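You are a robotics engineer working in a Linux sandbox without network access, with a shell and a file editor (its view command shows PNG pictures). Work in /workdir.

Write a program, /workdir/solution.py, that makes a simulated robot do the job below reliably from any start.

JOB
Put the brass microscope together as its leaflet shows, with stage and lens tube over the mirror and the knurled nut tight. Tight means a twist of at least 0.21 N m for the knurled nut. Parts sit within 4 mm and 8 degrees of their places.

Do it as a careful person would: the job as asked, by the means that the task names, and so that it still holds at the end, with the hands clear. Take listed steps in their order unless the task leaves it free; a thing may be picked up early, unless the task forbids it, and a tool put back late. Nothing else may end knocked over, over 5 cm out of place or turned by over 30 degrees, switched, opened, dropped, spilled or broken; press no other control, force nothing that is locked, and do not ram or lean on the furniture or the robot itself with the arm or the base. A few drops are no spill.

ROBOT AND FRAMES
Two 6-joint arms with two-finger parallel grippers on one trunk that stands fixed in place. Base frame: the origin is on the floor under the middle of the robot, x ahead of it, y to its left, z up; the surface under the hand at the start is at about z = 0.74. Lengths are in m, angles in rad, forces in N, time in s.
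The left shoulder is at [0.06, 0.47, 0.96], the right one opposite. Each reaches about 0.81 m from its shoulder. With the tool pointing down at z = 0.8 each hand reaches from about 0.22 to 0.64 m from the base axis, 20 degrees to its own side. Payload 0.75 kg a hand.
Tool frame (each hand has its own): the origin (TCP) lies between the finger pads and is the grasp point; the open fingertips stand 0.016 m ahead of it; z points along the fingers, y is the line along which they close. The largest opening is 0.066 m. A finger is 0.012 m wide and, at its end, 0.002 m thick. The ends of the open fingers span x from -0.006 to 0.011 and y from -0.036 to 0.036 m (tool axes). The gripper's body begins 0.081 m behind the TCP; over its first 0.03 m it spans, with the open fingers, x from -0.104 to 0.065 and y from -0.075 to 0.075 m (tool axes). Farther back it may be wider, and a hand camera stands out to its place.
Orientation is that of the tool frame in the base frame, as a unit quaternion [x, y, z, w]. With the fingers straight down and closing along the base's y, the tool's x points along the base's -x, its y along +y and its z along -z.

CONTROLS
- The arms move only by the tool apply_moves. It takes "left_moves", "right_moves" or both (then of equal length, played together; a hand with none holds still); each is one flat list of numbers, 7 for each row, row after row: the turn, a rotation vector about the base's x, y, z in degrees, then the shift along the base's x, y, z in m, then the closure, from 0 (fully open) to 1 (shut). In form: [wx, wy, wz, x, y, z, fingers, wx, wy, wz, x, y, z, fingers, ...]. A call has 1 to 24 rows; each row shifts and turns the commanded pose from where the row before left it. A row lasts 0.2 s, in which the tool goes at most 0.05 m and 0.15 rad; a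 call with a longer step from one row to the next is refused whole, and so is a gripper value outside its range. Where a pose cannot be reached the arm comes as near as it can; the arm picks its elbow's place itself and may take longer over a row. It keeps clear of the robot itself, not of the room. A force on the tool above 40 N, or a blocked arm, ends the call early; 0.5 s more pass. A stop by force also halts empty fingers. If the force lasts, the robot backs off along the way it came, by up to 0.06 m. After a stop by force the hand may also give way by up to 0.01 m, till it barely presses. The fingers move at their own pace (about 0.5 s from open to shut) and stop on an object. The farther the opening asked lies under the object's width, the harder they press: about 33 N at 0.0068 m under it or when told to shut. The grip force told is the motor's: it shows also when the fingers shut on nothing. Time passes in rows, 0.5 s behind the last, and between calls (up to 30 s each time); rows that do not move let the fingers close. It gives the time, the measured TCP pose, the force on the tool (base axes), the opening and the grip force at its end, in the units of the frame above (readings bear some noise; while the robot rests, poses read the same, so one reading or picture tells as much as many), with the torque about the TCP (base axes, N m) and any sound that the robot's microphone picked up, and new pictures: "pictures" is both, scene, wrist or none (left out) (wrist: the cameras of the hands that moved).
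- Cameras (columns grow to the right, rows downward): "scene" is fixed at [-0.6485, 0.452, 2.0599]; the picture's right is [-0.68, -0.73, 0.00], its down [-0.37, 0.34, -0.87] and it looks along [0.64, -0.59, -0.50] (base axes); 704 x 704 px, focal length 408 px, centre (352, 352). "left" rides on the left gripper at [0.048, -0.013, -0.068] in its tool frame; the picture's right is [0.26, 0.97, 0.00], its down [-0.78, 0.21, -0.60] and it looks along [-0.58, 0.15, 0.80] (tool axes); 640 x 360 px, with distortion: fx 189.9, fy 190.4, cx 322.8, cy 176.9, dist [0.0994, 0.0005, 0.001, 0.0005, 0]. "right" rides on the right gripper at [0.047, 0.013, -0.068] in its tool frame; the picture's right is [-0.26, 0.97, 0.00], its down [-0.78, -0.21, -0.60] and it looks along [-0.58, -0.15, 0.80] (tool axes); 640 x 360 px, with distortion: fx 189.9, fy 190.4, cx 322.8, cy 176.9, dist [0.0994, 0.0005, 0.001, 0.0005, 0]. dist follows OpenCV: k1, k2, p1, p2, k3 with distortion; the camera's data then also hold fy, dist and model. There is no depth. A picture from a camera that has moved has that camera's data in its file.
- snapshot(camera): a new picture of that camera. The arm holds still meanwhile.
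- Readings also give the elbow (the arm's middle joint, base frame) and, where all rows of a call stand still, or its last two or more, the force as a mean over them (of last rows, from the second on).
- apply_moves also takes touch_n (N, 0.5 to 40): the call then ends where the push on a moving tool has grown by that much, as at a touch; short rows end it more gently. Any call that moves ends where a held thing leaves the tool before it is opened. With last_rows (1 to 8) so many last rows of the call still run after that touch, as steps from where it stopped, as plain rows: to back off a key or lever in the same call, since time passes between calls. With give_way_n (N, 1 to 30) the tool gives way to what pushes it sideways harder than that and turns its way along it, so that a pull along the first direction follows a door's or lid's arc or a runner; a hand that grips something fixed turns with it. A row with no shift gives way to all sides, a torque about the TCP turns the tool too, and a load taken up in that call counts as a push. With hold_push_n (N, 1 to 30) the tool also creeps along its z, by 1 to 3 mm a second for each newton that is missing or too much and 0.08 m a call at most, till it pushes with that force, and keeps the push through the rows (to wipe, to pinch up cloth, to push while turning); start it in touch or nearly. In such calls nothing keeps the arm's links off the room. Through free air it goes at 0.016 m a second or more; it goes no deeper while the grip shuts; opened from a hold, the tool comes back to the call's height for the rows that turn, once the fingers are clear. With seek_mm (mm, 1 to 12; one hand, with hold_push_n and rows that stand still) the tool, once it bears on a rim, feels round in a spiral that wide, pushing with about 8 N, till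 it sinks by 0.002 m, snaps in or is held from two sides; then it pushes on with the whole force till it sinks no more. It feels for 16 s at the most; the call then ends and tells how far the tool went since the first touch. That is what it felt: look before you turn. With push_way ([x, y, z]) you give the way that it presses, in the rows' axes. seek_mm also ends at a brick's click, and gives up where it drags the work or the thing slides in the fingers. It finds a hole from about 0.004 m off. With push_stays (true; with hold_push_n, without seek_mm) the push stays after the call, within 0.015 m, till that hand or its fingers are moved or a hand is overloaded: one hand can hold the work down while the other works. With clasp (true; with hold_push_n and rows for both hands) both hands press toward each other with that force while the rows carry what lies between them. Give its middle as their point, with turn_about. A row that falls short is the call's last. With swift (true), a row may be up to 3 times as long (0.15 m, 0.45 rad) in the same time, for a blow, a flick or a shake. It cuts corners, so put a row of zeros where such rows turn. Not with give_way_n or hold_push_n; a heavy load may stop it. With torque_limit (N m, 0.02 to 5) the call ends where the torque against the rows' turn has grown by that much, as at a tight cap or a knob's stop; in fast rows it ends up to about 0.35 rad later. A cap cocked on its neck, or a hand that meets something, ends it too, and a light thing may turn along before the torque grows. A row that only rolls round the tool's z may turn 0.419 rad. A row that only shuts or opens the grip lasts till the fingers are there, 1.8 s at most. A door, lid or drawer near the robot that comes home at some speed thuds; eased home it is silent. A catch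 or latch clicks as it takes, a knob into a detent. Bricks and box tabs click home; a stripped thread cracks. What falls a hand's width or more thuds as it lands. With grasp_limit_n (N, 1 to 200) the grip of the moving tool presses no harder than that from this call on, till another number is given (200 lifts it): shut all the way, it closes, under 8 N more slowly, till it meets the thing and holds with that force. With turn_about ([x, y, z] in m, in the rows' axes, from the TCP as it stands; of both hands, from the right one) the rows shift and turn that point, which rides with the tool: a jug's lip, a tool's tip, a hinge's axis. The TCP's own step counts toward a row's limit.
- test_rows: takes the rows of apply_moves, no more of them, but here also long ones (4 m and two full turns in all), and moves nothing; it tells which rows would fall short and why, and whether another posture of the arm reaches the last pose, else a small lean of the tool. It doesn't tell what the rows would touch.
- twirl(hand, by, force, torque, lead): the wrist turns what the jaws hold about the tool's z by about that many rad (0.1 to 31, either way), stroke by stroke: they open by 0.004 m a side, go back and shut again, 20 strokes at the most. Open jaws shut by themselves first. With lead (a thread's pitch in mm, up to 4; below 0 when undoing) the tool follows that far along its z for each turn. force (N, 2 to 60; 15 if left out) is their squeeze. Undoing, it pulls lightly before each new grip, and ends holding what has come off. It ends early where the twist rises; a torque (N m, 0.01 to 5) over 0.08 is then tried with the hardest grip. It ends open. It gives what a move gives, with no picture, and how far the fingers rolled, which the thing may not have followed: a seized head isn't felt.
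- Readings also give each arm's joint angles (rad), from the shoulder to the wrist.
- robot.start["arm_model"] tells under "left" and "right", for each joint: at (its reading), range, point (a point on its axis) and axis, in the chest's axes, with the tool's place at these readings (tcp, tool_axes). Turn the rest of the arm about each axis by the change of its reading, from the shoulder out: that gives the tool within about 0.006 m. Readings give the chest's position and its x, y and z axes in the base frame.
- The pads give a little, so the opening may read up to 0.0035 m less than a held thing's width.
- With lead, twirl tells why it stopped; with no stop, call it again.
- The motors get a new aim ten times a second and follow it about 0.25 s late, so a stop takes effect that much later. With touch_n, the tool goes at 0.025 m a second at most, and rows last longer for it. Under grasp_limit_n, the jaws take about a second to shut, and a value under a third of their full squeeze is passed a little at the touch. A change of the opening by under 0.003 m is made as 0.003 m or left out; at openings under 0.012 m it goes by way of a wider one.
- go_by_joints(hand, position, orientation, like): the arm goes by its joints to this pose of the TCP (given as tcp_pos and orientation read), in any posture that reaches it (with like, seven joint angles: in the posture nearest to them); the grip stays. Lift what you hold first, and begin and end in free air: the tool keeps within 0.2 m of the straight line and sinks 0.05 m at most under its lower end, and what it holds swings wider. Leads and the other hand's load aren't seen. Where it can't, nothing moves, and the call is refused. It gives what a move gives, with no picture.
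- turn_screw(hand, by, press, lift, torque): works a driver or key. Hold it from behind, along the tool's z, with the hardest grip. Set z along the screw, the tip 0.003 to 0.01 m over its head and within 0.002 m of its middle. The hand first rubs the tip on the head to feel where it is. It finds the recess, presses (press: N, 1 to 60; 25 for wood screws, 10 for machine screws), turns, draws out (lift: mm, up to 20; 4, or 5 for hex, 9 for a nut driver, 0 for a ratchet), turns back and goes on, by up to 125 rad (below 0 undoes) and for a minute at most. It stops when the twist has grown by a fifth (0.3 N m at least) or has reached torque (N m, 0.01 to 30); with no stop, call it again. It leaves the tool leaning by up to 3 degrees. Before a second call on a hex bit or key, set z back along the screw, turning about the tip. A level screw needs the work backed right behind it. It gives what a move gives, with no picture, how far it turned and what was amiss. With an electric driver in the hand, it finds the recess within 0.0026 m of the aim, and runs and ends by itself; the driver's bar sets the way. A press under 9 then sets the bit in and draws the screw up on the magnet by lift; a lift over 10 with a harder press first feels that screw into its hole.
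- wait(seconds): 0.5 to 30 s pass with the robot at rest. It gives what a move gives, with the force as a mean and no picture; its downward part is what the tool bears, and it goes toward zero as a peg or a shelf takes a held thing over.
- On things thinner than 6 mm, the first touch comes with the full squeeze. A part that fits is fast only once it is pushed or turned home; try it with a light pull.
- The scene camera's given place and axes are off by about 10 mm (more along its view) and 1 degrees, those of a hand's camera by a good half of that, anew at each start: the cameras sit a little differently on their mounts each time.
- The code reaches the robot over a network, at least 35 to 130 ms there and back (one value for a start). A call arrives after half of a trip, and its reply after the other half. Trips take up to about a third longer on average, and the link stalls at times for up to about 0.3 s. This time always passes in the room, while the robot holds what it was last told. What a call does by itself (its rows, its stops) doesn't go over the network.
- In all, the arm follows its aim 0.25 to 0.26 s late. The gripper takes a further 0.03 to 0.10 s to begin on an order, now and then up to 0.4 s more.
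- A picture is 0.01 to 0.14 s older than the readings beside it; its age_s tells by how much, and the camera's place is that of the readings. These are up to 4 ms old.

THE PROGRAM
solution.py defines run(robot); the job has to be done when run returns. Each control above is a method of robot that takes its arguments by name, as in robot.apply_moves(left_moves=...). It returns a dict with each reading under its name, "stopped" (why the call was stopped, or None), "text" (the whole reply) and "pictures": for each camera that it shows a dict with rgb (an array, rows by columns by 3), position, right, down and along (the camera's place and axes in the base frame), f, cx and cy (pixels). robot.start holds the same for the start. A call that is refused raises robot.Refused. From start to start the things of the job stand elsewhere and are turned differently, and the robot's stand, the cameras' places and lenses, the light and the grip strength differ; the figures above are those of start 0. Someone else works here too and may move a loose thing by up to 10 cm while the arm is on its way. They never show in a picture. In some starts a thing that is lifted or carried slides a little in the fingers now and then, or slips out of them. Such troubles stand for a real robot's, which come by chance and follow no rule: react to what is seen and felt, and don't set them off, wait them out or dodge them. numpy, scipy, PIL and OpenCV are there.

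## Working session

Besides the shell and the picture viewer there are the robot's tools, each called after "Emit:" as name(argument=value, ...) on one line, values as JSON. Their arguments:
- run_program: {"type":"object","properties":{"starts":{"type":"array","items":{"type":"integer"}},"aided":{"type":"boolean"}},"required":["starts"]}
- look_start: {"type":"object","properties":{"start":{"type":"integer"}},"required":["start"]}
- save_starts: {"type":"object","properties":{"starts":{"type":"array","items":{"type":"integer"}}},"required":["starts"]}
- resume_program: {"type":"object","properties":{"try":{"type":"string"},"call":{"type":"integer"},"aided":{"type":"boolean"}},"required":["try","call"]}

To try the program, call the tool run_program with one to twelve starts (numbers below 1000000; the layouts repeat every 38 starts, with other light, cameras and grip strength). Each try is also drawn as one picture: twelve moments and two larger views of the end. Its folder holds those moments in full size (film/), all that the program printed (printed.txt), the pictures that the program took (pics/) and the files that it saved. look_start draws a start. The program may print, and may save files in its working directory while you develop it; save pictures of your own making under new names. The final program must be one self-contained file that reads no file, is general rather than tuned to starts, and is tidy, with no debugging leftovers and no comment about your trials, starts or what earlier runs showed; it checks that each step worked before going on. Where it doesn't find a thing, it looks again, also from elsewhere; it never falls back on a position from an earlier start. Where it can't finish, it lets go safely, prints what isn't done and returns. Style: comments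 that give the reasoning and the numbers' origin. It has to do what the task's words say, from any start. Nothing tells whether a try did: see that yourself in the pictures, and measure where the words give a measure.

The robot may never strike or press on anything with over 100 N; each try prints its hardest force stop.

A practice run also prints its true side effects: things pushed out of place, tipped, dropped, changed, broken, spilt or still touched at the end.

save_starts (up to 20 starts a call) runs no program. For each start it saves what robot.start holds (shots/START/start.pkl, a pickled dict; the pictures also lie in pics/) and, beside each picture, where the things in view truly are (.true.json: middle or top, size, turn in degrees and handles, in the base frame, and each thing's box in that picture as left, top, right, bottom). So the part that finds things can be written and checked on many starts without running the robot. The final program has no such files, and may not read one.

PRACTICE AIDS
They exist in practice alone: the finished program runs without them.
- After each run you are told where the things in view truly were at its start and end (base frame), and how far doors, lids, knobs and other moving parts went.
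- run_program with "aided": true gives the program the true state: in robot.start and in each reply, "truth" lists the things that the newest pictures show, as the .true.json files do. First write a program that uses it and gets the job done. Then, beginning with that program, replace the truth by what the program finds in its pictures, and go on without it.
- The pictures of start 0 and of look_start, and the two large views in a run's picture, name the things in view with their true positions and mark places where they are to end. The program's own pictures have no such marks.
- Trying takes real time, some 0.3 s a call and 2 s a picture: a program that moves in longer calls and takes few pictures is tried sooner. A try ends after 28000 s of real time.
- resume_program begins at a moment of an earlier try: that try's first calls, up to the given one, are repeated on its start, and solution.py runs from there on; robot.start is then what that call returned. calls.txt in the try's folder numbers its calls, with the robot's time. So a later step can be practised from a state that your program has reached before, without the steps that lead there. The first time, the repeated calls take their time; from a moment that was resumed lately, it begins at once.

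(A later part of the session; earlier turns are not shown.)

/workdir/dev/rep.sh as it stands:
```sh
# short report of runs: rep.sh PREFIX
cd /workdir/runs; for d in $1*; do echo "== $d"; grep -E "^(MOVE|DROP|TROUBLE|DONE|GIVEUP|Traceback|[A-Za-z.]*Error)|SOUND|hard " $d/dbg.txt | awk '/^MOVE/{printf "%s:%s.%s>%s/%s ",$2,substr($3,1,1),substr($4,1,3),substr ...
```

```bash
cd /workdir; tail -1 runs/029_start0/calls.txt runs/029_start15/calls.txt runs/033_start31/calls.txt 2>/dev/null || for r in 029_start0 029_start15 033_start31; do tail -n1 runs/$r/calls.txt; done; cat dev/plansim.py; export OMP_NUM_THREADS=1 OPENBLAS_NUM_THREADS=1; (nohup python3 dev/plansim.py $(seq 0 37) > /tmp/plansim.txt 2>&1 &)
```

```text
863 1167.5 s apply_moves
814 1136.7 s apply_moves
1337 1965.7 s apply_moves
exec(open('/workdir/dev/env2.py').read())
def truth_of(s):
    T={}
    for c in ('scene','left','right'):
        for t in json.load(open(f'/workdir/shots/{s}/pics/000_{c}.true.json'))['things']: T[t['name']]=t
    return T
class Fake:
    def __init__(s,start): s.start=start
def world(s):
    T=truth_of(s); P={n:true_pose(n,T[TN[n]]) for n in PARTS if TN[n] in T}
    if np.dot(P['block'][:3,0],P['mirror'][:3,3]-P['block'][:3,3])<0: P['block']=P['block']@about(2,np.pi)
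    F=P['foot']@shift(0.043)
    g=CORNER+CELL*np.stack(np.meshgrid(*[np.arange(n) for n in CELLS],indexing='ij'),-1)
    loc=apply(inv(F),np.dstack([g,np.full(g.shape[:2],TABLE)]))
    table=(loc[...,0]<0.235)&(loc[...,0]>-0.19)&(loc[...,1]>-0.285)&(loc[...,1]<0.37)
    cl=[apply(F,(-0.2-0.36*z,y,z)) for y in np.arange(-0.21,0.22,0.01) for z in np.arange(0,0.27,0.01)]
    cl+=[apply(F,(x,0.385,z)) for x in np.arange(-0.17,-0.04,0.01) for z in np.arange(0,0.15,0.01)]
    return P,np.array(cl),table

def simulate(s,seed=0):
    t0=time.time(); rig=Rig(Fake(shot(0))); out=[]; cnt=collections.Counter(); foot_ok=False
    if s>=1000: P,table,cl=pickle.load(open(sorted(glob.glob(f'/tmp/scene_*_start{s-1000}.pkl'))[-1],'rb'))
    else: P,cl,table=world(s)
    rng=np.random.default_rng(seed*100+s)
    for n in ORDER:
        if n not in P or (seed and n!='mirror' and rng.random()<0.3):
            base=P.get(n,pose(None,(0.35,P['foot'][1,3]-0.2,TABLE)))
            for k in range(100):
                T=shift(*rng.uniform(-0.07,0.07,2))@base@about(2,rng.uniform(-1,1)); pts=apply(T,PARTS[n].points)
                if table[cells_of(pts)].all() and distance_map(np.vstack([cl]+[apply(P[o],PARTS[o].points) for o in P if o!=n]))[cells_of(pts)].min()>0.015: P[n]=T; break
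    try:
      for k in range(25):
        S=Scene(rig.hands,dict(P),cl,table)
        m=None
        if not foot_ok:
            m=S.plan_foot()
            if m is None: foot_ok=True
        if m is None:
            n=next((n for n in ORDER if not S.seated(n)),None)
            if n is None: break
            m=S.plan(n)
            if m is None: out.append('DARE'); S=S.but(-5*MM); m=S.plan(n)
            if m is None: out.append('NOPLAN '+n); P[n]=S.seat_of(n); continue
        want=m; m=S.with_foresight(m,[x for x in ORDER if cnt[x]<3])
        if m is None: out.append(f'BLOCKED {want.name} by {want.blockers}'); break
        cnt[m.name]+=1; d=difference(P[m.name],m.end.place); P[m.name]=m.end.place; final=m.name!='foot' and Scene(rig.hands,P,cl,table).seated(m.name); T=m.end.place@m.grip.tool
        out.append(f"{m.hand.side[0].upper()}:{m.name[:3]}{'' if final or m.name=='foot' else '>'+m.onto}{'~'*int(np.ceil(m.grip.hold.risk))}/{lean_of(T)/DEG:.0f}{'^' if T[2,0]>0.01 else ''}"+(f'({d[3]*100:.0f},{d[4]*100:.0f},{d[2]/DEG:.0f},ax{abs(T[0,1]):.1f})' if m.name=='foot' else ''))
      else: out.append('LOOP')
    except Trouble as e: out.append('TROUBLE '+str(e))
    print(s,f'{time.time()-t0:.0f}s',' '.join(out),flush=True)
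if __name__=='__main__':
    for a in sys.argv[1:]: simulate(*map(int,a.split('.')))
```

Emit:
resume_program(try="033_start31", call=1337, aided=true)

```text
start 31: the program ran to its end; ended at 2120 s after 53 calls; force stops 2, the hardest at 40 N; side effects: none; picture: runs/036_start31/film.png
truly, at the start (base frame, m): swivel mirror middle [0.424, -0.188, 0.784], turned -71.0 degrees; microscope stage middle [0.442, 0.176, 0.749], turned -157.0 degrees; brass column middle [0.274, -0.191, 0.757], turned 12.0 degrees; microscope arm middle [0.6, 0.181, 0.752], turned -66.0 degrees; black eyepiece middle [0.433, -0.081, 0.756], turned 32.0 degrees; knurled nut middle [0.36, -0.05, 0.747], turned 3.0 degrees; microscope foot middle [0.463, 0.035, 0.814], turned -90.0 degrees; optics block middle [0.48, -0.183, 0.757], turned -86.0 degrees; green plug middle [0.269, -0.357, 0.747], turned 0.0 degrees; red plug middle [0.424, -0.347, 0.747], turned 0.0 degrees; yellow plug middle [0.319, -0.402, 0.747], turned 0.0 degrees; blue plug middle [0.374, -0.407, 0.747], turned 0.0 degrees
truly, at the end (base frame, m): swivel mirror middle [0.332, 0.054, 0.77], turned -97.0 degrees; microscope stage middle [0.352, 0.051, 0.813], turned -98.0 degrees; brass column middle [0.39, 0.045, 0.839], turned -57.0 degrees; microscope arm middle [0.36, 0.05, 0.868], turned -98.0 degrees; lens tube middle [0.332, 0.053, 0.879], turned -57.0 degrees; black eyepiece middle [0.332, 0.054, 0.931], turned 37.0 degrees; knurled nut middle [0.391, 0.046, 0.881], turned -79.0 degrees; yellow plug middle [0.319, -0.402, 0.747], turned 0.0 degrees; green plug middle [0.269, -0.357, 0.747], turned 0.0 degrees; blue plug middle [0.374, -0.407, 0.747], turned 0.0 degrees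; red plug middle [0.424, -0.347, 0.747], turned 0.0 degrees; telegraph set middle [0.572, -0.615, 0.813], turned -90.0 degrees; optics block middle [0.48, -0.184, 0.757], turned -85.0 degrees
```

Emit:
resume_program(try="029_start0", call=863, aided=true)

```text
start 0: the program ran to its end; ended at 1459 s after 144 calls; force stops 0; side effects: none; picture: runs/037_start0/film.png
truly, at the start (base frame, m): swivel mirror middle [0.505, -0.017, 0.784], turned -84.0 degrees; microscope stage middle [0.403, 0.297, 0.749], turned -45.0 degrees; brass column middle [0.401, 0.186, 0.757], turned 155.0 degrees; microscope arm middle [0.365, 0.096, 0.752], turned -6.0 degrees; lens tube middle [0.621, 0.058, 0.795], turned -2.0 degrees; black eyepiece middle [0.352, -0.136, 0.756], turned 139.0 degrees; knurled nut middle [0.463, -0.111, 0.747], turned -24.0 degrees; microscope foot middle [0.513, 0.135, 0.814], turned -90.0 degrees; green plug middle [0.319, -0.257, 0.747], turned 0.0 degrees; optics block middle [0.56, -0.026, 0.757], turned -99.0 degrees; red plug middle [0.474, -0.247, 0.747], turned 0.0 degrees; yellow plug middle [0.369, -0.302, 0.747], turned 0.0 degrees; blue plug middle [0.424, -0.307, 0.747], turned 0.0 degrees; microscope leaflet middle [0.814, 0.101, 0.873], turned -84.0 degrees
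truly, at the end (base frame, m): swivel mirror middle [0.477, 0.193, 0.77], turned -93.0 degrees; microscope stage middle [0.497, 0.193, 0.813], turned -89.0 degrees; microscope arm middle [0.505, 0.193, 0.868], turned -89.0 degrees; lens tube middle [0.477, 0.193, 0.879], turned 34.0 degrees; black eyepiece middle [0.477, 0.193, 0.931], turned 164.0 degrees; knurled nut middle [0.537, 0.194, 0.881], turned 22.0 degrees; yellow plug middle [0.369, -0.302, 0.747], turned 0.0 degrees; green plug middle [0.319, -0.257, 0.747], turned 0.0 degrees; blue plug middle [0.424, -0.307, 0.747], turned 0.0 degrees; red plug middle [0.474, -0.247, 0.747], turned 0.0 degrees; telegraph set middle [0.622, -0.515, 0.813], turned -90.0 degrees
```

```bash
cd /workdir; grep -vE "^ (sta|col|arm|nut|tub|eye)" runs/036_start31/dbg.txt | cut -c1-200; grep -vE "^ (sta|col|arm|nut|tub|eye)" runs/037_start0/dbg.txt | cut -c1-200; cat /tmp/plansim.txt
```

```text
['swivel mirror', 'microscope stage', 'brass column', 'microscope arm', 'black eyepiece', 'knurled nut', 'yellow plug', 'green plug', 'blue plug', 'red plug', 'telegraph set', 'optics block']
[[], [], [], [], [], ['foot', 'block', 'stage', 'arm', 'nut', 'tube']]
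[[], [], [], [], [], ['foot', 'block', 'stage', 'arm', 'nut', 'tube']]
INSPECT 38 mir [0. 0. 0. 0. 0. 0.]
 {'foot': 0, 'block': 0, 'stage': 0, 'arm': 0, 'nut': 0, 'tube': 0, 'eyepiece': 0}
     side view 41 left 0.72 100 2.2 [mirror [0.332, 0.054, 0.77] -97 t0] [foot [0.349, 0.051, 0.814] -98 t0]
     side view 43 left 0.81 79 0.6 [mirror [0.332, 0.054, 0.77] -97 t0] [foot [0.349, 0.051, 0.814] -98 t0]
     side view 45 left 0.82 91 5.4 [mirror [0.332, 0.054, 0.77] -97 t0] [foot [0.349, 0.051, 0.814] -98 t0]
     side view 49 right 0.58 96 0.7 [mirror [0.332, 0.054, 0.77] -97 t0] [foot [0.349, 0.051, 0.814] -98 t0]
     side view 51 right 0.36 76 2.3 [mirror [0.332, 0.054, 0.77] -97 t0] [foot [0.349, 0.051, 0.814] -98 t0]
     side view 53 right 0.78 94 2.1 [mirror [0.332, 0.054, 0.77] -97 t0] [foot [0.349, 0.051, 0.814] -98 t0]
   mirror turn 53 2.135015009176245 [mirror [0.332, 0.054, 0.77] -97 t0] [foot [0.349, 0.051, 0.814] -98 t0]
inspect True [mirror [0.332, 0.054, 0.77] -97 t0] [foot [0.349, 0.051, 0.814] -98 t0]
['swivel mirror', 'microscope stage', 'brass column', 'microscope arm', 'lens tube', 'black eyepiece', 'knurled nut', 'yellow plug', 'green plug', 'blue plug', 'red plug', 'telegraph set', 'microscope
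[[], [], [], [], [], ['foot', 'stage', 'nut', 'tube', 'eyepiece']]
[[], ['nut'], ['foot', 'stage', 'arm', 'nut', 'tube']]
INSPECT 31 mir [0. 0. 0. 0. 0. 0.]
 {'foot': 0, 'stage': 0, 'arm': 0, 'nut': 0, 'tube': 0, 'eyepiece': 1}
     side view 34 left 0.82 85 -10.7 [mirror [0.477, 0.193, 0.77] -98 t0] [foot [0.494, 0.193, 0.814] -89 t0]
     side view 36 left 0.86 81 -8.7 [mirror [0.477, 0.193, 0.77] -98 t0] [foot [0.494, 0.193, 0.814] -89 t0]
     side view 38 left 0.65 113 -7.6 [mirror [0.477, 0.193, 0.77] -98 t0] [foot [0.494, 0.193, 0.814] -89 t0]
     side view 42 right 0.70 86 -8.6 [mirror [0.477, 0.193, 0.77] -98 t0] [foot [0.494, 0.193, 0.814] -89 t0]
     side view 44 right 0.34 84 -5.3 [mirror [0.477, 0.193, 0.77] -98 t0] [foot [0.494, 0.193, 0.814] -89 t0]
     side view 47 right 0.64 93 -8.3 [mirror [0.477, 0.193, 0.77] -98 t0] [foot [0.494, 0.193, 0.814] -89 t0]
     side view 80 left 0.81 90 -5.2 [mirror [0.477, 0.193, 0.77] -95 t0] [foot [0.494, 0.193, 0.814] -89 t0]
     side view 82 left 0.77 80 -4.4 [mirror [0.477, 0.193, 0.77] -95 t0] [foot [0.494, 0.193, 0.814] -89 t0]
     side view 84 left 0.68 113 -3.5 [mirror [0.477, 0.193, 0.77] -95 t0] [foot [0.494, 0.193, 0.814] -89 t0]
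     side view 88 right 0.83 93 -5.7 [mirror [0.477, 0.193, 0.77] -95 t0] [foot [0.494, 0.193, 0.814] -89 t0]
     side view 90 right 0.34 82 -2.6 [mirror [0.477, 0.193, 0.77] -95 t0] [foot [0.494, 0.193, 0.814] -89 t0]
     side view 92 right 0.72 118 -6.0 [mirror [0.477, 0.193, 0.77] -95 t0] [foot [0.494, 0.193, 0.814] -89 t0]
     side view 124 left 0.68 82 -2.8 [mirror [0.477, 0.193, 0.77] -93 t0] [foot [0.494, 0.193, 0.814] -89 t0]
     side view 126 left 0.80 84 -1.6 [mirror [0.477, 0.193, 0.77] -93 t0] [foot [0.494, 0.193, 0.814] -89 t0]
     side view 128 left 0.68 106 -2.8 [mirror [0.477, 0.193, 0.77] -93 t0] [foot [0.494, 0.193, 0.814] -89 t0]
     side view 132 right 0.58 107 -3.1 [mirror [0.477, 0.193, 0.77] -93 t0] [foot [0.494, 0.193, 0.814] -89 t0]
     side view 134 right 0.26 86 -1.6 [mirror [0.477, 0.193, 0.77] -93 t0] [foot [0.494, 0.193, 0.814] -89 t0]
     side view 137 right 0.66 119 -3.4 [mirror [0.477, 0.193, 0.77] -93 t0] [foot [0.494, 0.193, 0.814] -89 t0]
   mirror turn 137 -2.849076814806861 [mirror [0.477, 0.193, 0.77] -93 t0] [foot [0.494, 0.193, 0.814] -89 t0]
inspect True [mirror [0.477, 0.193, 0.77] -93 t0] [foot [0.494, 0.193, 0.814] -89 t0]
0 4s L:foo/15(-2,8,15,ax0.3) L:mir/40 L:sta/0 L:col/5 L:arm/0 L:nut/45 L:tub/35 L:eye/30
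1 7s L:foo/15(-8,2,15,ax1.0) R:mir/20 L:sta/5 L:col/25 L:arm/5 L:nut/15 L:tub/0 R:eye/30
2 9s L:foo/0(-6,-2,0,ax1.0) R:mir/15 L:sta/5^ L:col/0 L:nut>table/0 L:arm/0 L:nut/0 R:tub/25 R:eye/25
3 9s L:foo/0(-2,-6,15,ax0.3) R:mir/15^ L:sta/0 L:col/5 L:arm/10 L:nut/5 L:tub/10 L:eye/0
4 8s R:arm>table/0 R:foo/45(-14,-4,0,ax1.0) R:mir/15 L:sta/30 R:col/30 R:arm/0 L:nut/25 R:tub/0 R:eye/0
5 10s R:foo/30(-10,-4,15,ax1.0) R:mir/15 L:sta>table/0 R:sta/10 R:col/0 L:arm>table/5 R:arm/0 R:nut/5^ R:tub/10 R:eye/0
6 7s L:foo/15(-14,-10,30,ax0.9) R:mir/15 L:sta/10 L:col/25 L:arm>table/5 R:arm/0 L:nut/10 L:tub/15 L:eye/15
7 8s R:foo/20(-2,-6,0,ax0.0) R:mir/15 L:sta>table~~~/30 R:sta/0 R:col/5 L:arm>table~/20 R:arm/0 R:nut/0 R:tub/0 R:eye/10
8 8s L:foo/15(0,8,0,ax0.0) L:mir/15 L:sta/0 L:col/45^ L:arm/0 L:nut/30 R:tub>table/25 L:tub/0 R:eye/55
9 6s L:foo/25(-8,0,0,ax1.0) L:mir/15 L:sta/0 L:col/0 L:arm/25 L:nut/30 L:tub/30 L:eye/10
10 27s L:arm>table/5 L:sta>table/10 L:foo/50(-8,18,15,ax0.3) R:mir>block/0 L:mir/45 L:sta/10 L:col/15 L:arm/0 L:nut/25 R:tub>table/20 L:tub/5 L:eye/0
11 5s R:arm>table~/40 L:mir/15 L:sta/10 L:col/5 L:arm/5^ L:nut/5 L:tub/30 L:eye/25
12 5s R:mir>block/20 L:mir/20 L:sta/10 L:col/20 L:arm/0 L:nut/25 L:tub/0 L:eye/0
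13 11s R:foo/35(-10,6,15,ax1.0) R:mir/15 L:sta/5 R:col/20 L:arm>table~/30 L:nut>table/10 L:arm/5 L:nut/5 R:tub/25 R:eye/15
14 5s L:foo/25(-16,-4,15,ax1.0) R:mir/15 L:sta/0 L:col/0 L:arm/10 R:nut/20 R:tub/25 R:eye/15
15 8s L:nut>table/0 L:foo/25(-12,0,15,ax1.0) R:mir/15 L:sta/20 L:col/5 L:arm/0 L:nut/0 R:tub/30 R:eye/10
16 5s L:foo/25(-12,0,15,ax1.0) R:mir/15 L:sta/10 R:col/15 L:arm/0 R:nut/15 L:tub/35 R:eye/10
17 5s L:foo/5(-10,-2,30,ax0.9) R:mir/20 L:sta/0 L:col/20 L:arm/5 R:nut/35 L:tub/0 L:eye/30
18 5s L:foo/15(-10,-4,30,ax0.9) R:mir/15 L:sta/5 L:col/25 L:arm/5 L:nut/0 R:tub/15 L:eye/15
19 10s R:mir>block/35 L:mir/20 L:sta/0 L:col/25 L:arm/15^ R:nut>table/30 L:nut/5 L:tub/0 L:eye/10
20 9s L:foo/40(-16,2,0,ax1.0) R:mir/15 L:sta/0 R:col/25 L:arm>table~/25 L:arm/0 R:nut/20 R:tub/20 R:eye/40
21 8s L:foo/40(-4,12,30,ax0.5) R:mir/20 L:eye>table/20 L:sta/0 L:col/10 R:arm>table/0 L:arm/5 L:nut/15 R:tub/35 L:eye/10
22 7s L:foo/15(-8,-2,15,ax1.0) R:mir/20 L:sta/5 R:col/30^ L:arm/0 L:nut/40 L:tub/5 R:eye/25
23 6s L:foo/25(-8,2,15,ax1.0) R:mir/20 L:sta/5^ L:col/35 L:arm/5^ R:nut/25 R:tub/20 L:eye/15
24 8s L:foo/40(-16,4,0,ax1.0) R:mir/15 L:sta/5 L:col/0 L:arm/0 R:nut/25 L:tub/5 R:eye/25
25 11s R:col>table/0 R:foo/30(-10,-4,0,ax1.0) R:mir/15 L:sta>table/0 L:sta/25 R:col/0 L:arm/35^ L:nut/25 R:tub/30 R:eye/10
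26 14s L:foo/25(-8,0,0,ax1.0) R:mir>seat/35 L:mir/15 L:nut>table/5 L:sta/0 L:col/30 L:arm>table~/20 L:arm/0 L:nut/0 L:tub/40^ L:eye/25
27 9s R:foo/20(-6,-2,-15,ax1.0) R:mir/15 L:sta>table/0 L:sta/25 R:col/5 L:arm>table/5 L:arm/20^ R:nut/5 R:tub/5 L:eye/15
28 6s L:foo/30(-16,-2,0,ax1.0) R:mir/15 L:sta/0 L:col/30 L:arm/0 L:nut/10^ L:tub/15 R:eye/35
29 6s L:foo/15(-6,0,15,ax1.0) R:mir/25 L:sta/0 R:col/35^ L:arm/0 L:nut/10 L:tub/15 R:eye/30
30 8s L:mir/20 L:sta/5^ L:col/0 L:arm/0 R:nut>table/25 L:nut/0 L:eye>table/20 L:tub/5 L:eye/0
31 7s L:foo/30(-12,0,0,ax1.0) R:mir/15 L:sta/0 R:col/15 L:arm/20^ R:nut/10^ R:tub/15 R:eye/15
32 21s L:nut>table/0 L:arm>table/0 L:foo/50(-8,16,15,ax0.3) R:mir>block/0 L:mir/35^ R:tub>table/10 L:sta>table~~~/30 L:sta/20 R:col>table/5 L:col/5 L:arm/0 L:nut/0 L:tub/20 R:eye>table/40 L:eye/15
33 7s R:sta>table/0 L:foo/30(-14,-6,0,ax1.0) R:mir/15 R:sta/5 L:col/10 L:arm/15 R:nut/20 R:tub/0 R:eye/25
34 6s L:foo/5(-6,-4,15,ax1.0) R:mir/20^ L:sta/0 L:col/0 L:arm/5 L:nut/0 L:tub/15 L:eye/35
35 20s L:foo/15(0,12,15,ax0.3) R:mir>block/30 L:mir/45 L:sta/10 L:col/0 L:arm>table~/35 L:arm/0 L:nut/40 L:tub/0 L:eye/0
36 4s L:mir/15 L:sta/0 L:col/10 L:arm/15^ L:nut/10 L:tub/30 L:eye/35
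37 21s L:foo/25(-16,10,30,ax0.9) R:mir/40 L:sta/0 L:col/45 L:arm>table~/25 L:arm/0 L:nut/10 L:tub/0 L:eye/5
```

```bash
cd /workdir; cp -r src dev/src_v10; sh dev/rep.sh 033; cat dev/ins.py | head -40; cat dev/track.py; cat dev/zoom.py
```

```text
== 033_start16
42:l.foo>t/25 85:r.mir>s/15 127:l.sta>s/15 186:r.col>s/20 249:l.arm>s/5 297:r.nut>s/20 
  TROUBLE 321 the nut slipped out of the fingers [nut [0.356, -0.109, 0.747] 82 t0]
334:r.nut>s/20 658:l.tub>s/35 
  TROUBLE 745 the tube didn't go in

  TROUBLE 752 the tube no longer shows where it was [tube [0.339, 0.023, 0.936] -16 t2]
794:l.tub>s/85 852:r.eye>s/25 
  TROUBLE 926 the eyepiece didn't go in
932:r.eye>s/19 
  TROUBLE 985 the eyepiece didn't go in
991:r.eye>s/19 
  TROUBLE 1039 the eyepiece didn't go in
1045:r.eye>s/21 1080:l.eye>s/5 
  TROUBLE 1117 the mirror isn't where it was [mirror [0.337, 0.025, 0.77] -80 t0]
1139:r.mir>b/45 
  TROUBLE 1141 the right hand was stopped: stopped in row 24 (right hand): the force on the tool passed its limit at 47 N (the readings are from after the stop); the commanded pose is now the measured one
1141:r.mir>b/45 
  TROUBLE 1170 the fingers didn't get round the mirror [mirror [0.332, 0.03, 0.77] -85 t0]

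  TROUBLE 1181 the right hand was stopped: stopped in row 5 (right hand): the arm was blocked (hand on something outside); the commanded pose is now the measured one

  TROUBLE 1373 the mirror stays turned

  DONE 1559 cpu 126.38585958499999
== 033_start17
41:l.foo>t/5 83:r.mir>s/20 
  TROUBLE 86 the mirror isn't where it was [mirror [0.414, -0.053, 0.784] -81 t0]
99:r.mir>s/20 145:l.sta>s/0 201:l.col>s/20 259:l.arm>s/25 307:r.nut>s/40 682:l.tub>s/0 734:l.eye>s/30 
  TROUBLE 736 the eyepiece isn't where it was [eyepiece [0.589, 0.098, 0.752] -12 t77]
749:l.eye>t/12 791:l.eye>s/35 
  TROUBLE 841 the eyepiece isn't where it was [eyepiece [0.288, 0.052, 0.756] -53 t180]
855:r.eye>t/45 894:r.eye>s/45 
  DONE 955 cpu 109.00402649600001
== 033_start18
42:l.foo>t/15 84:r.mir>s/15 
  TROUBLE 87 the mirror isn't where it was [mirror [0.52, -0.106, 0.784] -73 t0]
101:r.mir>s/15 146:l.sta>s/0 201:l.col>s/25 255:l.arm>s/5 303:l.nut>s/0 
  TROUBLE 305 the nut isn't where it was [nut [0.34, 0.193, 0.747] -124 t0]
319:l.nut>s/0 675:r.tub>s/15 735:l.eye>s/15 
  DONE 787 cpu 76.869691364
== 033_start21
43:l.foo>t/45 85:r.mir>s/25 
  TROUBLE 93 the mirror isn't where it was [mirror [0.394, -0.185, 0.784] -75 t0]
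113:r.mir>s/25 169:l.sta>s/0 231:l.eye>t/25 267:l.col>s/15 320:r.arm>t/0 355:l.arm>s/5 409:l.nut>s/15 
  TROUBLE 411 the nut isn't where it was [nut [0.338, 0.025, 0.747] 167 t0]
425:l.nut>s/0 768:r.tub>s/35 825:l.eye>s/5 
  DONE 883 cpu 84.69918910499999
== 033_start28
43:l.foo>t/30 95:r.mir>s/20 
  TROUBLE 153 the mirror has missed its place
163:r.mir>s/22 186:l.mir>s/20 
  TROUBLE 195 the mirror isn't where it was [mirror [0.344, 0.08, 0.77] -46 t0]
215:l.mir>s/20 241:l.sta>s/0 304:l.col>s/30 356:l.arm>s/0 417:l.nut>s/5 866:l.tub>s/10 918:r.eye>s/35 
  DONE 975 cpu 81.085225199
== 033_start29
42:l.foo>t/20 86:r.mir>s/25 133:l.sta>s/5 191:r.col>s/40 267:l.arm>s/5 317:l.nut>s/5 659:l.tub>s/20 712:r.eye>s/30 
  TROUBLE 758 the mirror no longer shows where it was [mirror [0.392, 0.074, 0.77] -77 t0]
772:l.mir>b/50 
  TROUBLE 777 the left hand was stopped: stopped in row 4 (left hand): the force on the tool passed its limit at 40 N (the readings are from after the stop); the commanded pose is now the measured one
783:l.mir>b/50 
  TROUBLE 803 the left hand was stopped: stopped in row 2 (left hand): the force on the tool passed its limit at 40 N (the readings are from after the stop); the commanded pose is now the measured one
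809:l.mir>b/50 
  TROUBLE 816 the left hand was stopped: stopped in row 1 (left hand): the force on the tool passed its limit at 42 N (the readings are from after the stop); the commanded pose is now the measured one

  TROUBLE 822 the mirror no longer shows where it was [mirror [0.392, 0.074, 0.77] -77 t0]

  DONE 877 cpu 140.104411734
== 033_start30
41:l.mir>s/20 93:l.sta>s/5 152:l.col>s/0 205:l.arm>s/5 262:r.nut>t/30 297:l.nut>s/0 723:l.eye>t/20 760:l.tub>s/20 812:l.eye>s/3 
  TROUBLE 868 the mirror no longer shows where it was [mirror [0.455, 0.199, 0.77] -101 t0]

  DONE 896 cpu 96.64407912600001
== 033_start31
43:l.foo>t/25 89:r.mir>s/15 137:l.sta>s/0 198:r.col>s/20 253:l.arm>t/15 294:l.arm>s/0 
  TROUBLE 310 the arm slipped out of the fingers [arm [0.497, 0.191, 0.752] -54 t0]
330:l.arm>s/0 376:r.nut>s/20 752:r.tub>s/20 802:r.eye>s/15 
  TROUBLE 855 the mirror isn't where it was [mirror [0.339, 0.042, 0.77] -86 t0]

  TROUBLE 1051 the mirror stays turned

  TROUBLE 1057 the mirror no longer shows where it was [mirror [0.339, 0.042, 0.77] -71 t0]

  TROUBLE 1063 the left arm didn't reach a pose on its way
1077:r.mir>s/55 
  TROUBLE 1100 the right hand was stopped: stopped in row 2 (right hand): the force on the tool passed its limit at 40 N (the readings are from after the stop); the commanded pose is now the measured one
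1110:r.mir>s/55 
  TROUBLE 1139 the fingers missed the mirror [mirror [0.335, 0.05, 0.77] -77 t0]
1163:l.mir>s/60 
  TROUBLE 1168 the left hand was stopped: stopped in row 3 (left hand): the force on the tool passed its limit at 40 N (the readings are from after the stop); the commanded pose is now the measured one

  TROUBLE 1174 the mirror no longer shows where it was [mirror [0.332, 0.054, 0.77] -81 t0]

  DONE 1330 cpu 173.677641537
== 033_start33
42:r.sta>t/0 81:l.foo>t/25 127:r.mir>s/15 
  TROUBLE 203 the mirror didn't go in
209:r.mir>s/17 233:r.sta>s/5 295:l.col>s/10 349:l.arm>s/10 395:r.nut>s/20 
  TROUBLE 623 the fingers didn't get round the nut
746:r.tub>s/0 813:r.eye>s/25 
  DONE 872 cpu 65.758259724
== 033_start34
67:l.foo>t/5 103:r.mir>s/20 153:l.sta>s/0 212:l.col>s/10 289:l.arm>s/5 339:l.nut>s/0 706:l.tub>s/10 754:l.eye>s/35 
  DONE 846 cpu 69.234684953
== 033_start35
42:l.foo>t/20 84:l.foo>t/0 122:l.foo>t/5 152:r.mir>s/30 201:l.sta>s/10 259:l.col>s/5 317:l.arm>s/30 388:l.nut>s/45 
  TROUBLE 463 the nut didn't go in
469:l.nut>s/45 
  TROUBLE 520 the nut didn't go in
526:l.nut>s/45 
  TROUBLE 577 the nut didn't go in
583:l.nut>s/45 982:l.tub>s/10 1041:l.eye>s/10 
  DONE 1099 cpu 91.053043195
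== 033_start37
45:l.foo>t/25 83:l.foo>t/0 115:l.tub>t/0 148:r.mir>s/40 194:l.sta>s/0 251:l.col>s/40 304:l.arm>t/25 344:l.arm>s/5 410:l.nut>s/20 767:l.tub>s/0 821:l.eye>s/5 
  DONE 871 cpu 118.510149865
# ins.py PREFIX: how each insertion went
import sys,glob,re,numpy as np
TR={'mirror':13.5,'stage':84.8,'column':66.8,'arm':32.7,'nut':7.5,'tube':56.4,'eyepiece':20.6}
out=[]
for d in sorted(sum([glob.glob(f'/workdir/runs/{p}*') for p in sys.argv[1:]],[])):
    cur=None
    for l in open(d+'/dbg.txt'):
        w=l.split()
        if l.startswith('MOVE'): cur=dict(run=d.split('/')[-1],name=w[3],side=w[2][0],lean=w[6],steps=[],at=w[1]); out.append(cur) if w[4]=='seat' else 0
        m=re.match(r'\s{6}(\d+) (\d+) \[([^\]]*)\]',l)
        if m and cur: cur['steps'].append((int(m[2]),*map(float,m[3].split())))
for c in sorted(out,key=lambda c:c['name']):
    s=np.array(c['steps'])
    if not len(s): continue
    h=s[:,3]-TR[c['name']]; st=s[:,0]>0
    print(c['name'][:3],c['run'][:3]+'_'+c['run'][9:],c['side'],c['lean'],'n',len(s),'stalls',int(s[:,0].max()),'@%.0f'%s[s[:,0].argmax(),3] if st.any() else '', '|',' '.join('%.1f/%.0f'%(np.hypot(*r[1:3]),hh) for r,hh in zip(s[:5],h)))
# track.py run name [name..]: true yaw/centre changes and the believed heading
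exec(open('/workdir/dev/env2.py').read())
run=sys.argv[1]; L=load(run); S={s[0]:s for s in pickle.load(open(glob.glob(f'/workdir/runs/{run}*/states.pkl')[0],'rb'))}
T={}; last=None
for i,e in enumerate(L):
    T.update({t['name']:t for t in e[2].get('truth',[])})
    if i not in S: continue
    cur=[]; txt=''
    for n in sys.argv[2:]:
        t=T.get(TN[n]); p=S[i][3].get(n)
        if t is None or p is None: continue
        cur+= [t['yaw'],heading(p)/DEG+90,*np.multiply(t['centre'],500)]
        txt+=f" | {n} {t['centre']} yaw {t['yaw']:.0f} t{t['tilt']} bel {wrap(heading(p)+np.pi/2)/DEG:.1f}{'*' if n in S[i][5] else ''}"
    if last is None or len(last)!=len(cur) or np.abs(np.subtract(cur,last)).max()>1.9: print(i,e[3],S[i][1][0],txt); last=cur
# usage: zoom.py out cols name half scale run:call ...  (crop round a part; raw above, fitted outline below)
exec(open('/workdir/dev/env2.py').read())
out,cols,name,half,scale=sys.argv[1],int(sys.argv[2]),sys.argv[3],int(sys.argv[4]),float(sys.argv[5]); ims=[]; cache={}
for a in sys.argv[6:]:
    run,i=a.split(':'); i=int(i)
    if run not in cache: cache={run:(load(run),*[pickle.load(open(glob.glob(f'/workdir/runs/{run}*/{f}.pkl')[0],'rb')) for f in ('fits','states')])}
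    L,F,S=cache[run]
    while not L[i][2].get('pictures'): i-=1
    for side,p in L[i][2]['pictures'].items():
        P=[s[3] for s in S if s[0]==i][0]; v=View(p); c=v.project(apply(inv(P[side+' camera'])@P[name],PARTS[name].body.middle))
        im=cv2.resize(cv2.getRectSubPix(p['rgb'][...,::-1].copy(),(2*half,2*half),tuple(c)),None,fx=scale,fy=scale,interpolation=cv2.INTER_CUBIC)
        im=np.uint8(255*(im/255)**0.75); raw=im.copy(); fs=[f for f in F if f[0]==i and f[2]==name and not f[7]]
        for q,h in zip(*fs[0][3:5]) if fs else (): cv2.circle(im,tuple(np.int32((q-c+half)*scale)),1,(0,255,0) if h>0.4 else (0,0,255),-1)
        cv2.putText(raw,f'{run[-2:]} {i}{side[0]} '+(f'{fs[0][5]:.2f}' if fs else ''),(3,14),0,0.45,(0,255,255),1); ims.append(np.vstack([raw,im]))
tile(ims,cols,out)
```

```bash
cd /workdir; awk '/^MOVE 658/,/^MOVE 1080/' runs/033_start16/dbg.txt | grep -v cand | cut -c1-150 | awk 'NR<60 || NR%3==0' | head -150
```

```text
MOVE 658 left tube seat lean 35 [   0.18   -0.12    8.75 -261.73  -15.37   83.51]
     pre 683 [ 0.77  0.24 19.34] -3.2598509705751733
     pre 684 [-0.32 -0.35 15.56] -4.454854103939216
     pre 685 [-2.01 -0.4  11.88] -4.783258628341597
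     pre 687 [ 0.04 -0.43  9.22] -4.783258628341597
     pre 688 [-0.79  1.01  4.29] -4.562393284223936
      689 0 [-0.69  0.85 54.86] [0. 0. 0.] push 4.0
      690 0 [-0.06 -0.17 51.26] [0. 0. 0.] push 2.9
      691 0 [ 0.32 -0.79 49.67] [0. 0. 0.] push 3.1
      692 0 [ 0.57 -1.   49.57] [0. 0. 0.] push 4.6
      693 1 [ 1.48 -1.87 49.14] [0. 0. 0.] push 6.9
      694 2 [ 1.37 -2.21 48.13] [-0.33  0.3   0.  ] push 9.1
      695 2 [ 1.81 -2.29 47.63] [-0.33  0.3   0.  ] push 10.0
      697 3 [-0.01  0.34 44.67] [ 0.06 -0.63  0.  ] push 10.0
      698 3 [-1.47  2.17 41.85] [ 0.06 -0.63  0.  ] push 10.0
      699 3 [ 2.1  -1.15 41.43] [ 0.06 -0.63  0.  ] push 10.0
      700 4 [ 2.4  -1.48 41.24] [0.47 0.62 0.  ] push 10.0
      701 5 [ 0.11  1.26 36.62] [-0.89 -0.16  0.  ] push 10.0
      702 5 [ 0.72  0.37 36.02] [-0.89 -0.16  0.  ] push 9.6
      703 6 [ 0.97 -0.22 33.5 ] [ 0.85 -0.54  0.  ] push 10.0
      704 6 [ 0.87  0.15 30.26] [ 0.85 -0.54  0.  ] push 10.0
      705 0 [ 0.89 -1.14 29.54] [0. 0. 0.] push 11.7
      706 0 [ 1.14 -1.37 29.54] [0. 0. 0.] push 14.7
      707 1 [ 1.44 -2.66 29.34] [0. 0. 0.] push 18.2
      708 2 [ 1.78 -1.18 28.7 ] [-0.33  0.3   0.  ] push 20.0
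      710 3 [ 1.81 -1.13 29.  ] [ 0.06 -0.63  0.  ] push 20.0
      711 4 [ 1.69 -0.98 28.99] [0.47 0.62 0.  ] push 20.0
      712 5 [ 1.68 -0.98 28.89] [-0.89 -0.16  0.  ] push 20.0
      713 6 [ 1.69 -0.98 28.99] [ 0.85 -0.54  0.  ] push 20.0
      714 7 [ 1.56 -1.04 28.99] [-0.29  1.06  0.  ] push 20.0
      715 8 [ 1.43 -1.08 28.89] [-0.55 -1.06  0.  ] push 20.0
      716 9 [ 1.32 -0.96 28.89] [1.2  0.44 0.  ] push 20.0
      717 10 [ 1.34 -0.88 28.89] [-1.25  0.51  0.  ] push 20.0
      718 11 [ 1.34 -0.69 28.89] [ 0.6  -1.29  0.  ] push 20.0
      719 12 [ 1.34 -0.69 28.89] [0.45 1.42 0.  ] push 20.0
      721 13 [ 1.62 -1.01 28.86] [-1.35 -0.78  0.  ] push 20.0
      722 14 [ 1.75 -1.16 28.87] [ 1.58 -0.35  0.  ] push 20.0
      723 15 [ 1.75 -0.96 28.87] [-0.97  1.38  0.  ] push 20.0
      724 16 [ 1.62 -1.1  28.87] [-0.22 -1.73  0.  ] push 20.0
      725 17 [ 1.75 -0.96 28.87] [1.38 1.16 0.  ] push 20.0
      726 18 [ 1.5  -0.34 29.01] [-1.85  0.08  0.  ] push 20.0
      727 19 [ 1.38 -0.57 29.11] [ 1.35 -1.35  0.  ] push 20.0
      728 20 [ 0.84 -0.02 28.96] [-0.09  1.96  0.  ] push 20.0
      729 21 [ 0.84  0.09 28.86] [-1.29 -1.55  0.  ] push 20.0
      730 22 [ 1.15  0.13 28.87] [2.04 0.28 0.  ] push 20.0
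      732 23 [ 1.73 -0.41 28.82] [-1.73  1.2   0.  ] push 20.0
      733 24 [ 1.7  -0.06 28.9 ] [ 0.48 -2.11  0.  ] push 20.0
      734 25 [ 1.7  -0.12 28.9 ] [1.09 1.91 0.  ] push 20.0
      735 26 [ 1.47 -0.02 28.89] [-2.14 -0.69  0.  ] push 20.0
      736 27 [ 1.36 -1.16 28.5 ] [ 2.08 -0.96  0.  ] push 20.0
      737 28 [ 1.32 -0.88 28.4 ] [-0.9   2.16  0.  ] push 20.0
      738 29 [ 1.27 -0.24 28.38] [-0.8  -2.24  0.  ] push 20.0
      739 30 [ 1.21 -0.18 28.39] [2.14 1.13 0.  ] push 20.0
      740 31 [ 1.29 -0.17 28.39] [-2.38  0.63  0.  ] push 20.0
      741 32 [ 1.42 -0.1  28.59] [ 1.36 -2.11  0.  ] push 20.0
      743 33 [ 1.77 -0.47 28.41] [0.43 2.51 0.  ] push 20.0
      744 34 [ 1.59 -0.28 28.41] [-2.04 -1.59  0.  ] push 20.0
      745 35 [ 1.78  0.11 28.52] [ 2.62 -0.21  0.  ] push 20.0
TROUBLE 745 the tube didn't go in
TROUBLE 752 the tube no longer shows where it was [tube [0.339, 0.023, 0.936] -16 t2]
     pre 819 [-0.92  2.   10.79] -5.350871819665103
      823 0 [-0.78  1.01 54.17] [0. 0. 0.] push 4.0
      826 0 [ 0.66 -0.45 42.94] [0. 0. 0.] push 4.1
      829 0 [ 0.3   0.16 31.85] [0. 0. 0.] push 5.6
      832 0 [-1.06  0.64 21.49] [0. 0. 0.] push 8.1
      835 0 [-2.36 -0.71 18.93] [0. 0. 0.] push 16.6
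      838 1 [-1.8  -1.17 17.02] [0. 0. 0.] push 20.0
      841 0 [-0.54 -0.06  3.59] [0. 0. 0.] push 20.0
      844 2 [-0.44 -0.38  2.67] [-0.33  0.3   0.  ] push 20.0
     pre 879 [ 0.28  1.73 21.38] -1.4338124885247723
     pre 883 [0.02 1.19 8.67] 3.5771958914981297
      886 0 [-1.21 -0.29 18.12] [0. 0. 0.] push 4.5
      889 2 [-1.55  0.38 17.76] [-0.33  0.3   0.  ] push 9.0
      893 5 [ 0.05 -0.47 18.03] [-0.89 -0.16  0.  ] push 10.0
      896 8 [-0.04 -0.02 17.91] [-0.55 -1.06  0.  ] push 10.0
      899 11 [-0.86  0.21 17.81] [ 0.6  -1.29  0.  ] push 10.0
      903 14 [-0.82 -0.27 17.64] [ 1.58 -0.35  0.  ] push 10.0
      906 17 [ 0.44 -0.99 17.85] [1.38 1.16 0.  ] push 10.0
      909 20 [ 0.88 -0.89 17.84] [-0.09  1.96  0.  ] push 10.0
      913 23 [-0.14  0.26 17.81] [-1.73  1.2   0.  ] push 10.0
      916 26 [-1.12  1.01 17.51] [-2.14 -0.69  0.  ] push 10.0
      919 29 [ 1.13 -0.3  17.64] [-0.8  -2.24  0.  ] push 10.0
      922 32 [ 1.25 -0.4  17.57] [ 1.36 -2.11  0.  ] push 10.0
      926 35 [-2.37  1.77 16.39] [ 2.62 -0.21  0.  ] push 20.0
     pre 939 [-0.54  0.17 20.48] -1.5165972081109567
     pre 943 [-0.44  0.35  4.76] 0.197462733186417
      946 0 [-0.66  0.34 17.75] [0. 0. 0.] push 4.5
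      950 3 [-1.53  1.19 17.52] [ 0.06 -0.63  0.  ] push 12.5
      953 6 [-1.07  0.55 17.31] [ 0.85 -0.54  0.  ] push 20.0
      956 9 [-0.55  0.17 17.34] [1.2  0.44 0.  ] push 20.0
      959 12 [-0.44  0.43 17.34] [0.45 1.42 0.  ] push 20.0
      963 15 [ 0.87 -0.69 17.31] [-0.97  1.38  0.  ] push 20.0
      966 18 [ 0.15  0.13 17.09] [-1.85  0.08  0.  ] push 20.0
      969 21 [ 0.45  0.25 17.3 ] [-1.29 -1.55  0.  ] push 20.0
      973 24 [-0.36  0.66 17.19] [ 0.48 -2.11  0.  ] push 20.0
      976 27 [-0.1  -0.13 17.28] [ 2.08 -0.96  0.  ] push 20.0
      979 30 [ 0.21 -0.31 17.24] [2.14 1.13 0.  ] push 20.0
      983 33 [ 0.22 -0.01 17.03] [0.43 2.51 0.  ] push 20.0
TROUBLE 985 the eyepiece didn't go in
     pre 998 [-1.   -1.33  3.18] -10.178341942468423
      1001 1 [-0.74 -0.34 17.25] [0. 0. 0.] push 6.1
      1005 4 [-0.93 -0.15 16.95] [0.47 0.62 0.  ] push 16.8
      1008 7 [ 0.1  -0.28 17.  ] [-0.29  1.06  0.  ] push 20.0
      1011 10 [ 0.15 -0.12 17.01] [-1.25  0.51  0.  ] push 20.0
      1015 13 [ 0.01  0.13 16.98] [-1.35 -0.78  0.  ] push 20.0
      1018 16 [-1.2   0.98 16.95] [-0.22 -1.73  0.  ] push 20.0
      1021 19 [ 0.23 -0.57 17.24] [ 1.35 -1.35  0.  ] push 20.0
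      1024 22 [ 0.05  0.64 16.9 ] [2.04 0.28 0.  ] push 20.0
      1028 25 [ 0.16  0.78 16.96] [1.09 1.91 0.  ] push 20.0
      1031 28 [ 0.34  0.64 17.02] [-0.9   2.16  0.  ] push 20.0
      1034 31 [ 0.15  0.73 16.97] [-2.38  0.63  0.  ] push 20.0
      1038 34 [ 0.53 -0.05 17.05] [-2.04 -1.59  0.  ] push 20.0
MOVE 1045 right eyepiece seat lean 21 [  0.27  -0.46  -0.16   1.24   0.96 -65.43]
      1053 0 [-0.52 -0.22 19.79] [0. 0. 0.] push 4.0
      1056 1 [ 0.88 -0.88 17.48] [0. 0. 0.] push 10.8
      1060 4 [-0.39 -0.08 17.5 ] [0.47 0.62 0.  ] push 20.0
      1063 7 [ 2.66 -0.88 17.63] [-0.29  1.06  0.  ] push 10.0
      1066 10 [-0.7   1.6  15.64] [-1.25  0.51  0.  ] push 10.0
      1069 0 [0.51 0.44 6.33] [0. 0. 0.] push 16.3
      1072 0 [-1.7   1.56 -1.18] [0. 0. 0.] push 19.8
```

```bash
cd /workdir; export OMP_NUM_THREADS=1 OPENBLAS_NUM_THREADS=1; cat dev/over.py; cat dev/calls.py; python3 dev/track.py 033_start16 tube eyepiece stage | tail -32 | cut -c1-230
```

```text
# usage: over.py out cols scale x0 y0 x1 y1 run:call[r] ...   (fitted outline points: green hit, red miss)
exec(open('/workdir/dev/env2.py').read())
out,cols,scale=sys.argv[1],int(sys.argv[2]),float(sys.argv[3]); x0,y0,x1,y1=map(int,sys.argv[4:8]); ims=[]; cache={}
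for a in sys.argv[8:]:
    run,a=a.split(':')
    if run not in cache: cache={run:(load(run),pickle.load(open(glob.glob(f'/workdir/runs/{run}*/fits.pkl')[0],'rb')))}
    L,F=cache[run]
    raw=a.endswith('r'); i=int(a.rstrip('r'))
    while not L[i][2].get('pictures'): i-=1
    for side,p in L[i][2]['pictures'].items():
        im=cv2.resize(p['rgb'][y0:y1,x0:x1,::-1],None,fx=scale,fy=scale,interpolation=cv2.INTER_CUBIC if scale>=1 else cv2.INTER_AREA); last={}
        for n,s,name,px,hit,score,sur,extra in F:
            if n==i and s==side and not extra: last[name]=(px,hit,score)
        for name,(px,hit,score) in last.items():
            if not raw:
                for (u,v),h in zip(px,hit): cv2.circle(im,(int((u-x0+.5)*scale),int((v-y0+.5)*scale)),1 if scale>1.1 else 0,(0,255,0) if h>0.4 else (0,0,255),-1)
        cv2.putText(im,f'{run[-3:]} {i} {side[0]} {L[i][3]} '+' '.join(f'{n[:3]} {v[2]:.2f}' for n,v in last.items()),(3,14),0,0.45,(0,255,255),1); ims.append(im)
tile(ims,cols,out)
exec(open('/workdir/dev/env2.py').read())
L=load(sys.argv[1]); a,b=int(sys.argv[2]),int(sys.argv[3])
for h in SIDES:
    C=None
    for i,e,rows,q in commands(L,h):
        if rows: C=rows[-1]
        if not a<=i<=b or not rows: continue
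        r=e[2]; T=ARMS[h].tool(q)
        print(h[0],i,len(rows),'p',(T[:3,3]*1000).round(1),'q',q.round(2),'lead',(difference(T,ARMS[h].tool(C))*U).round(1),'F',np.round(r[h+'_ft_force'],0),'tw %.2f'%(T[:3,2]@r[h+'_ft_torque']),'gap %.1f'%(r[h+'_finger_gap']*1000),'P' if r.get('pictures') else '',r.get('stopped') or '',r.get('sound') or r.get('sounds') or '')
1 survey l Traceback (most recent call last):
  File "/workdir/dev/track.py", line 14, in <module>
    if last is None or len(last)!=len(cur) or np.abs(np.subtract(cur,last)).max()>1.9: print(i,e[3],S[i][1][0],txt); last=cur
                                              ~~~~~~~~~~~~~~~~~~~~~~~~~~~~~~~~~^^
    return umr_maximum(a, axis, None, out, keepdims, initial, where)
ValueError: zero-size array to reduction operation maximum which has no identity
```

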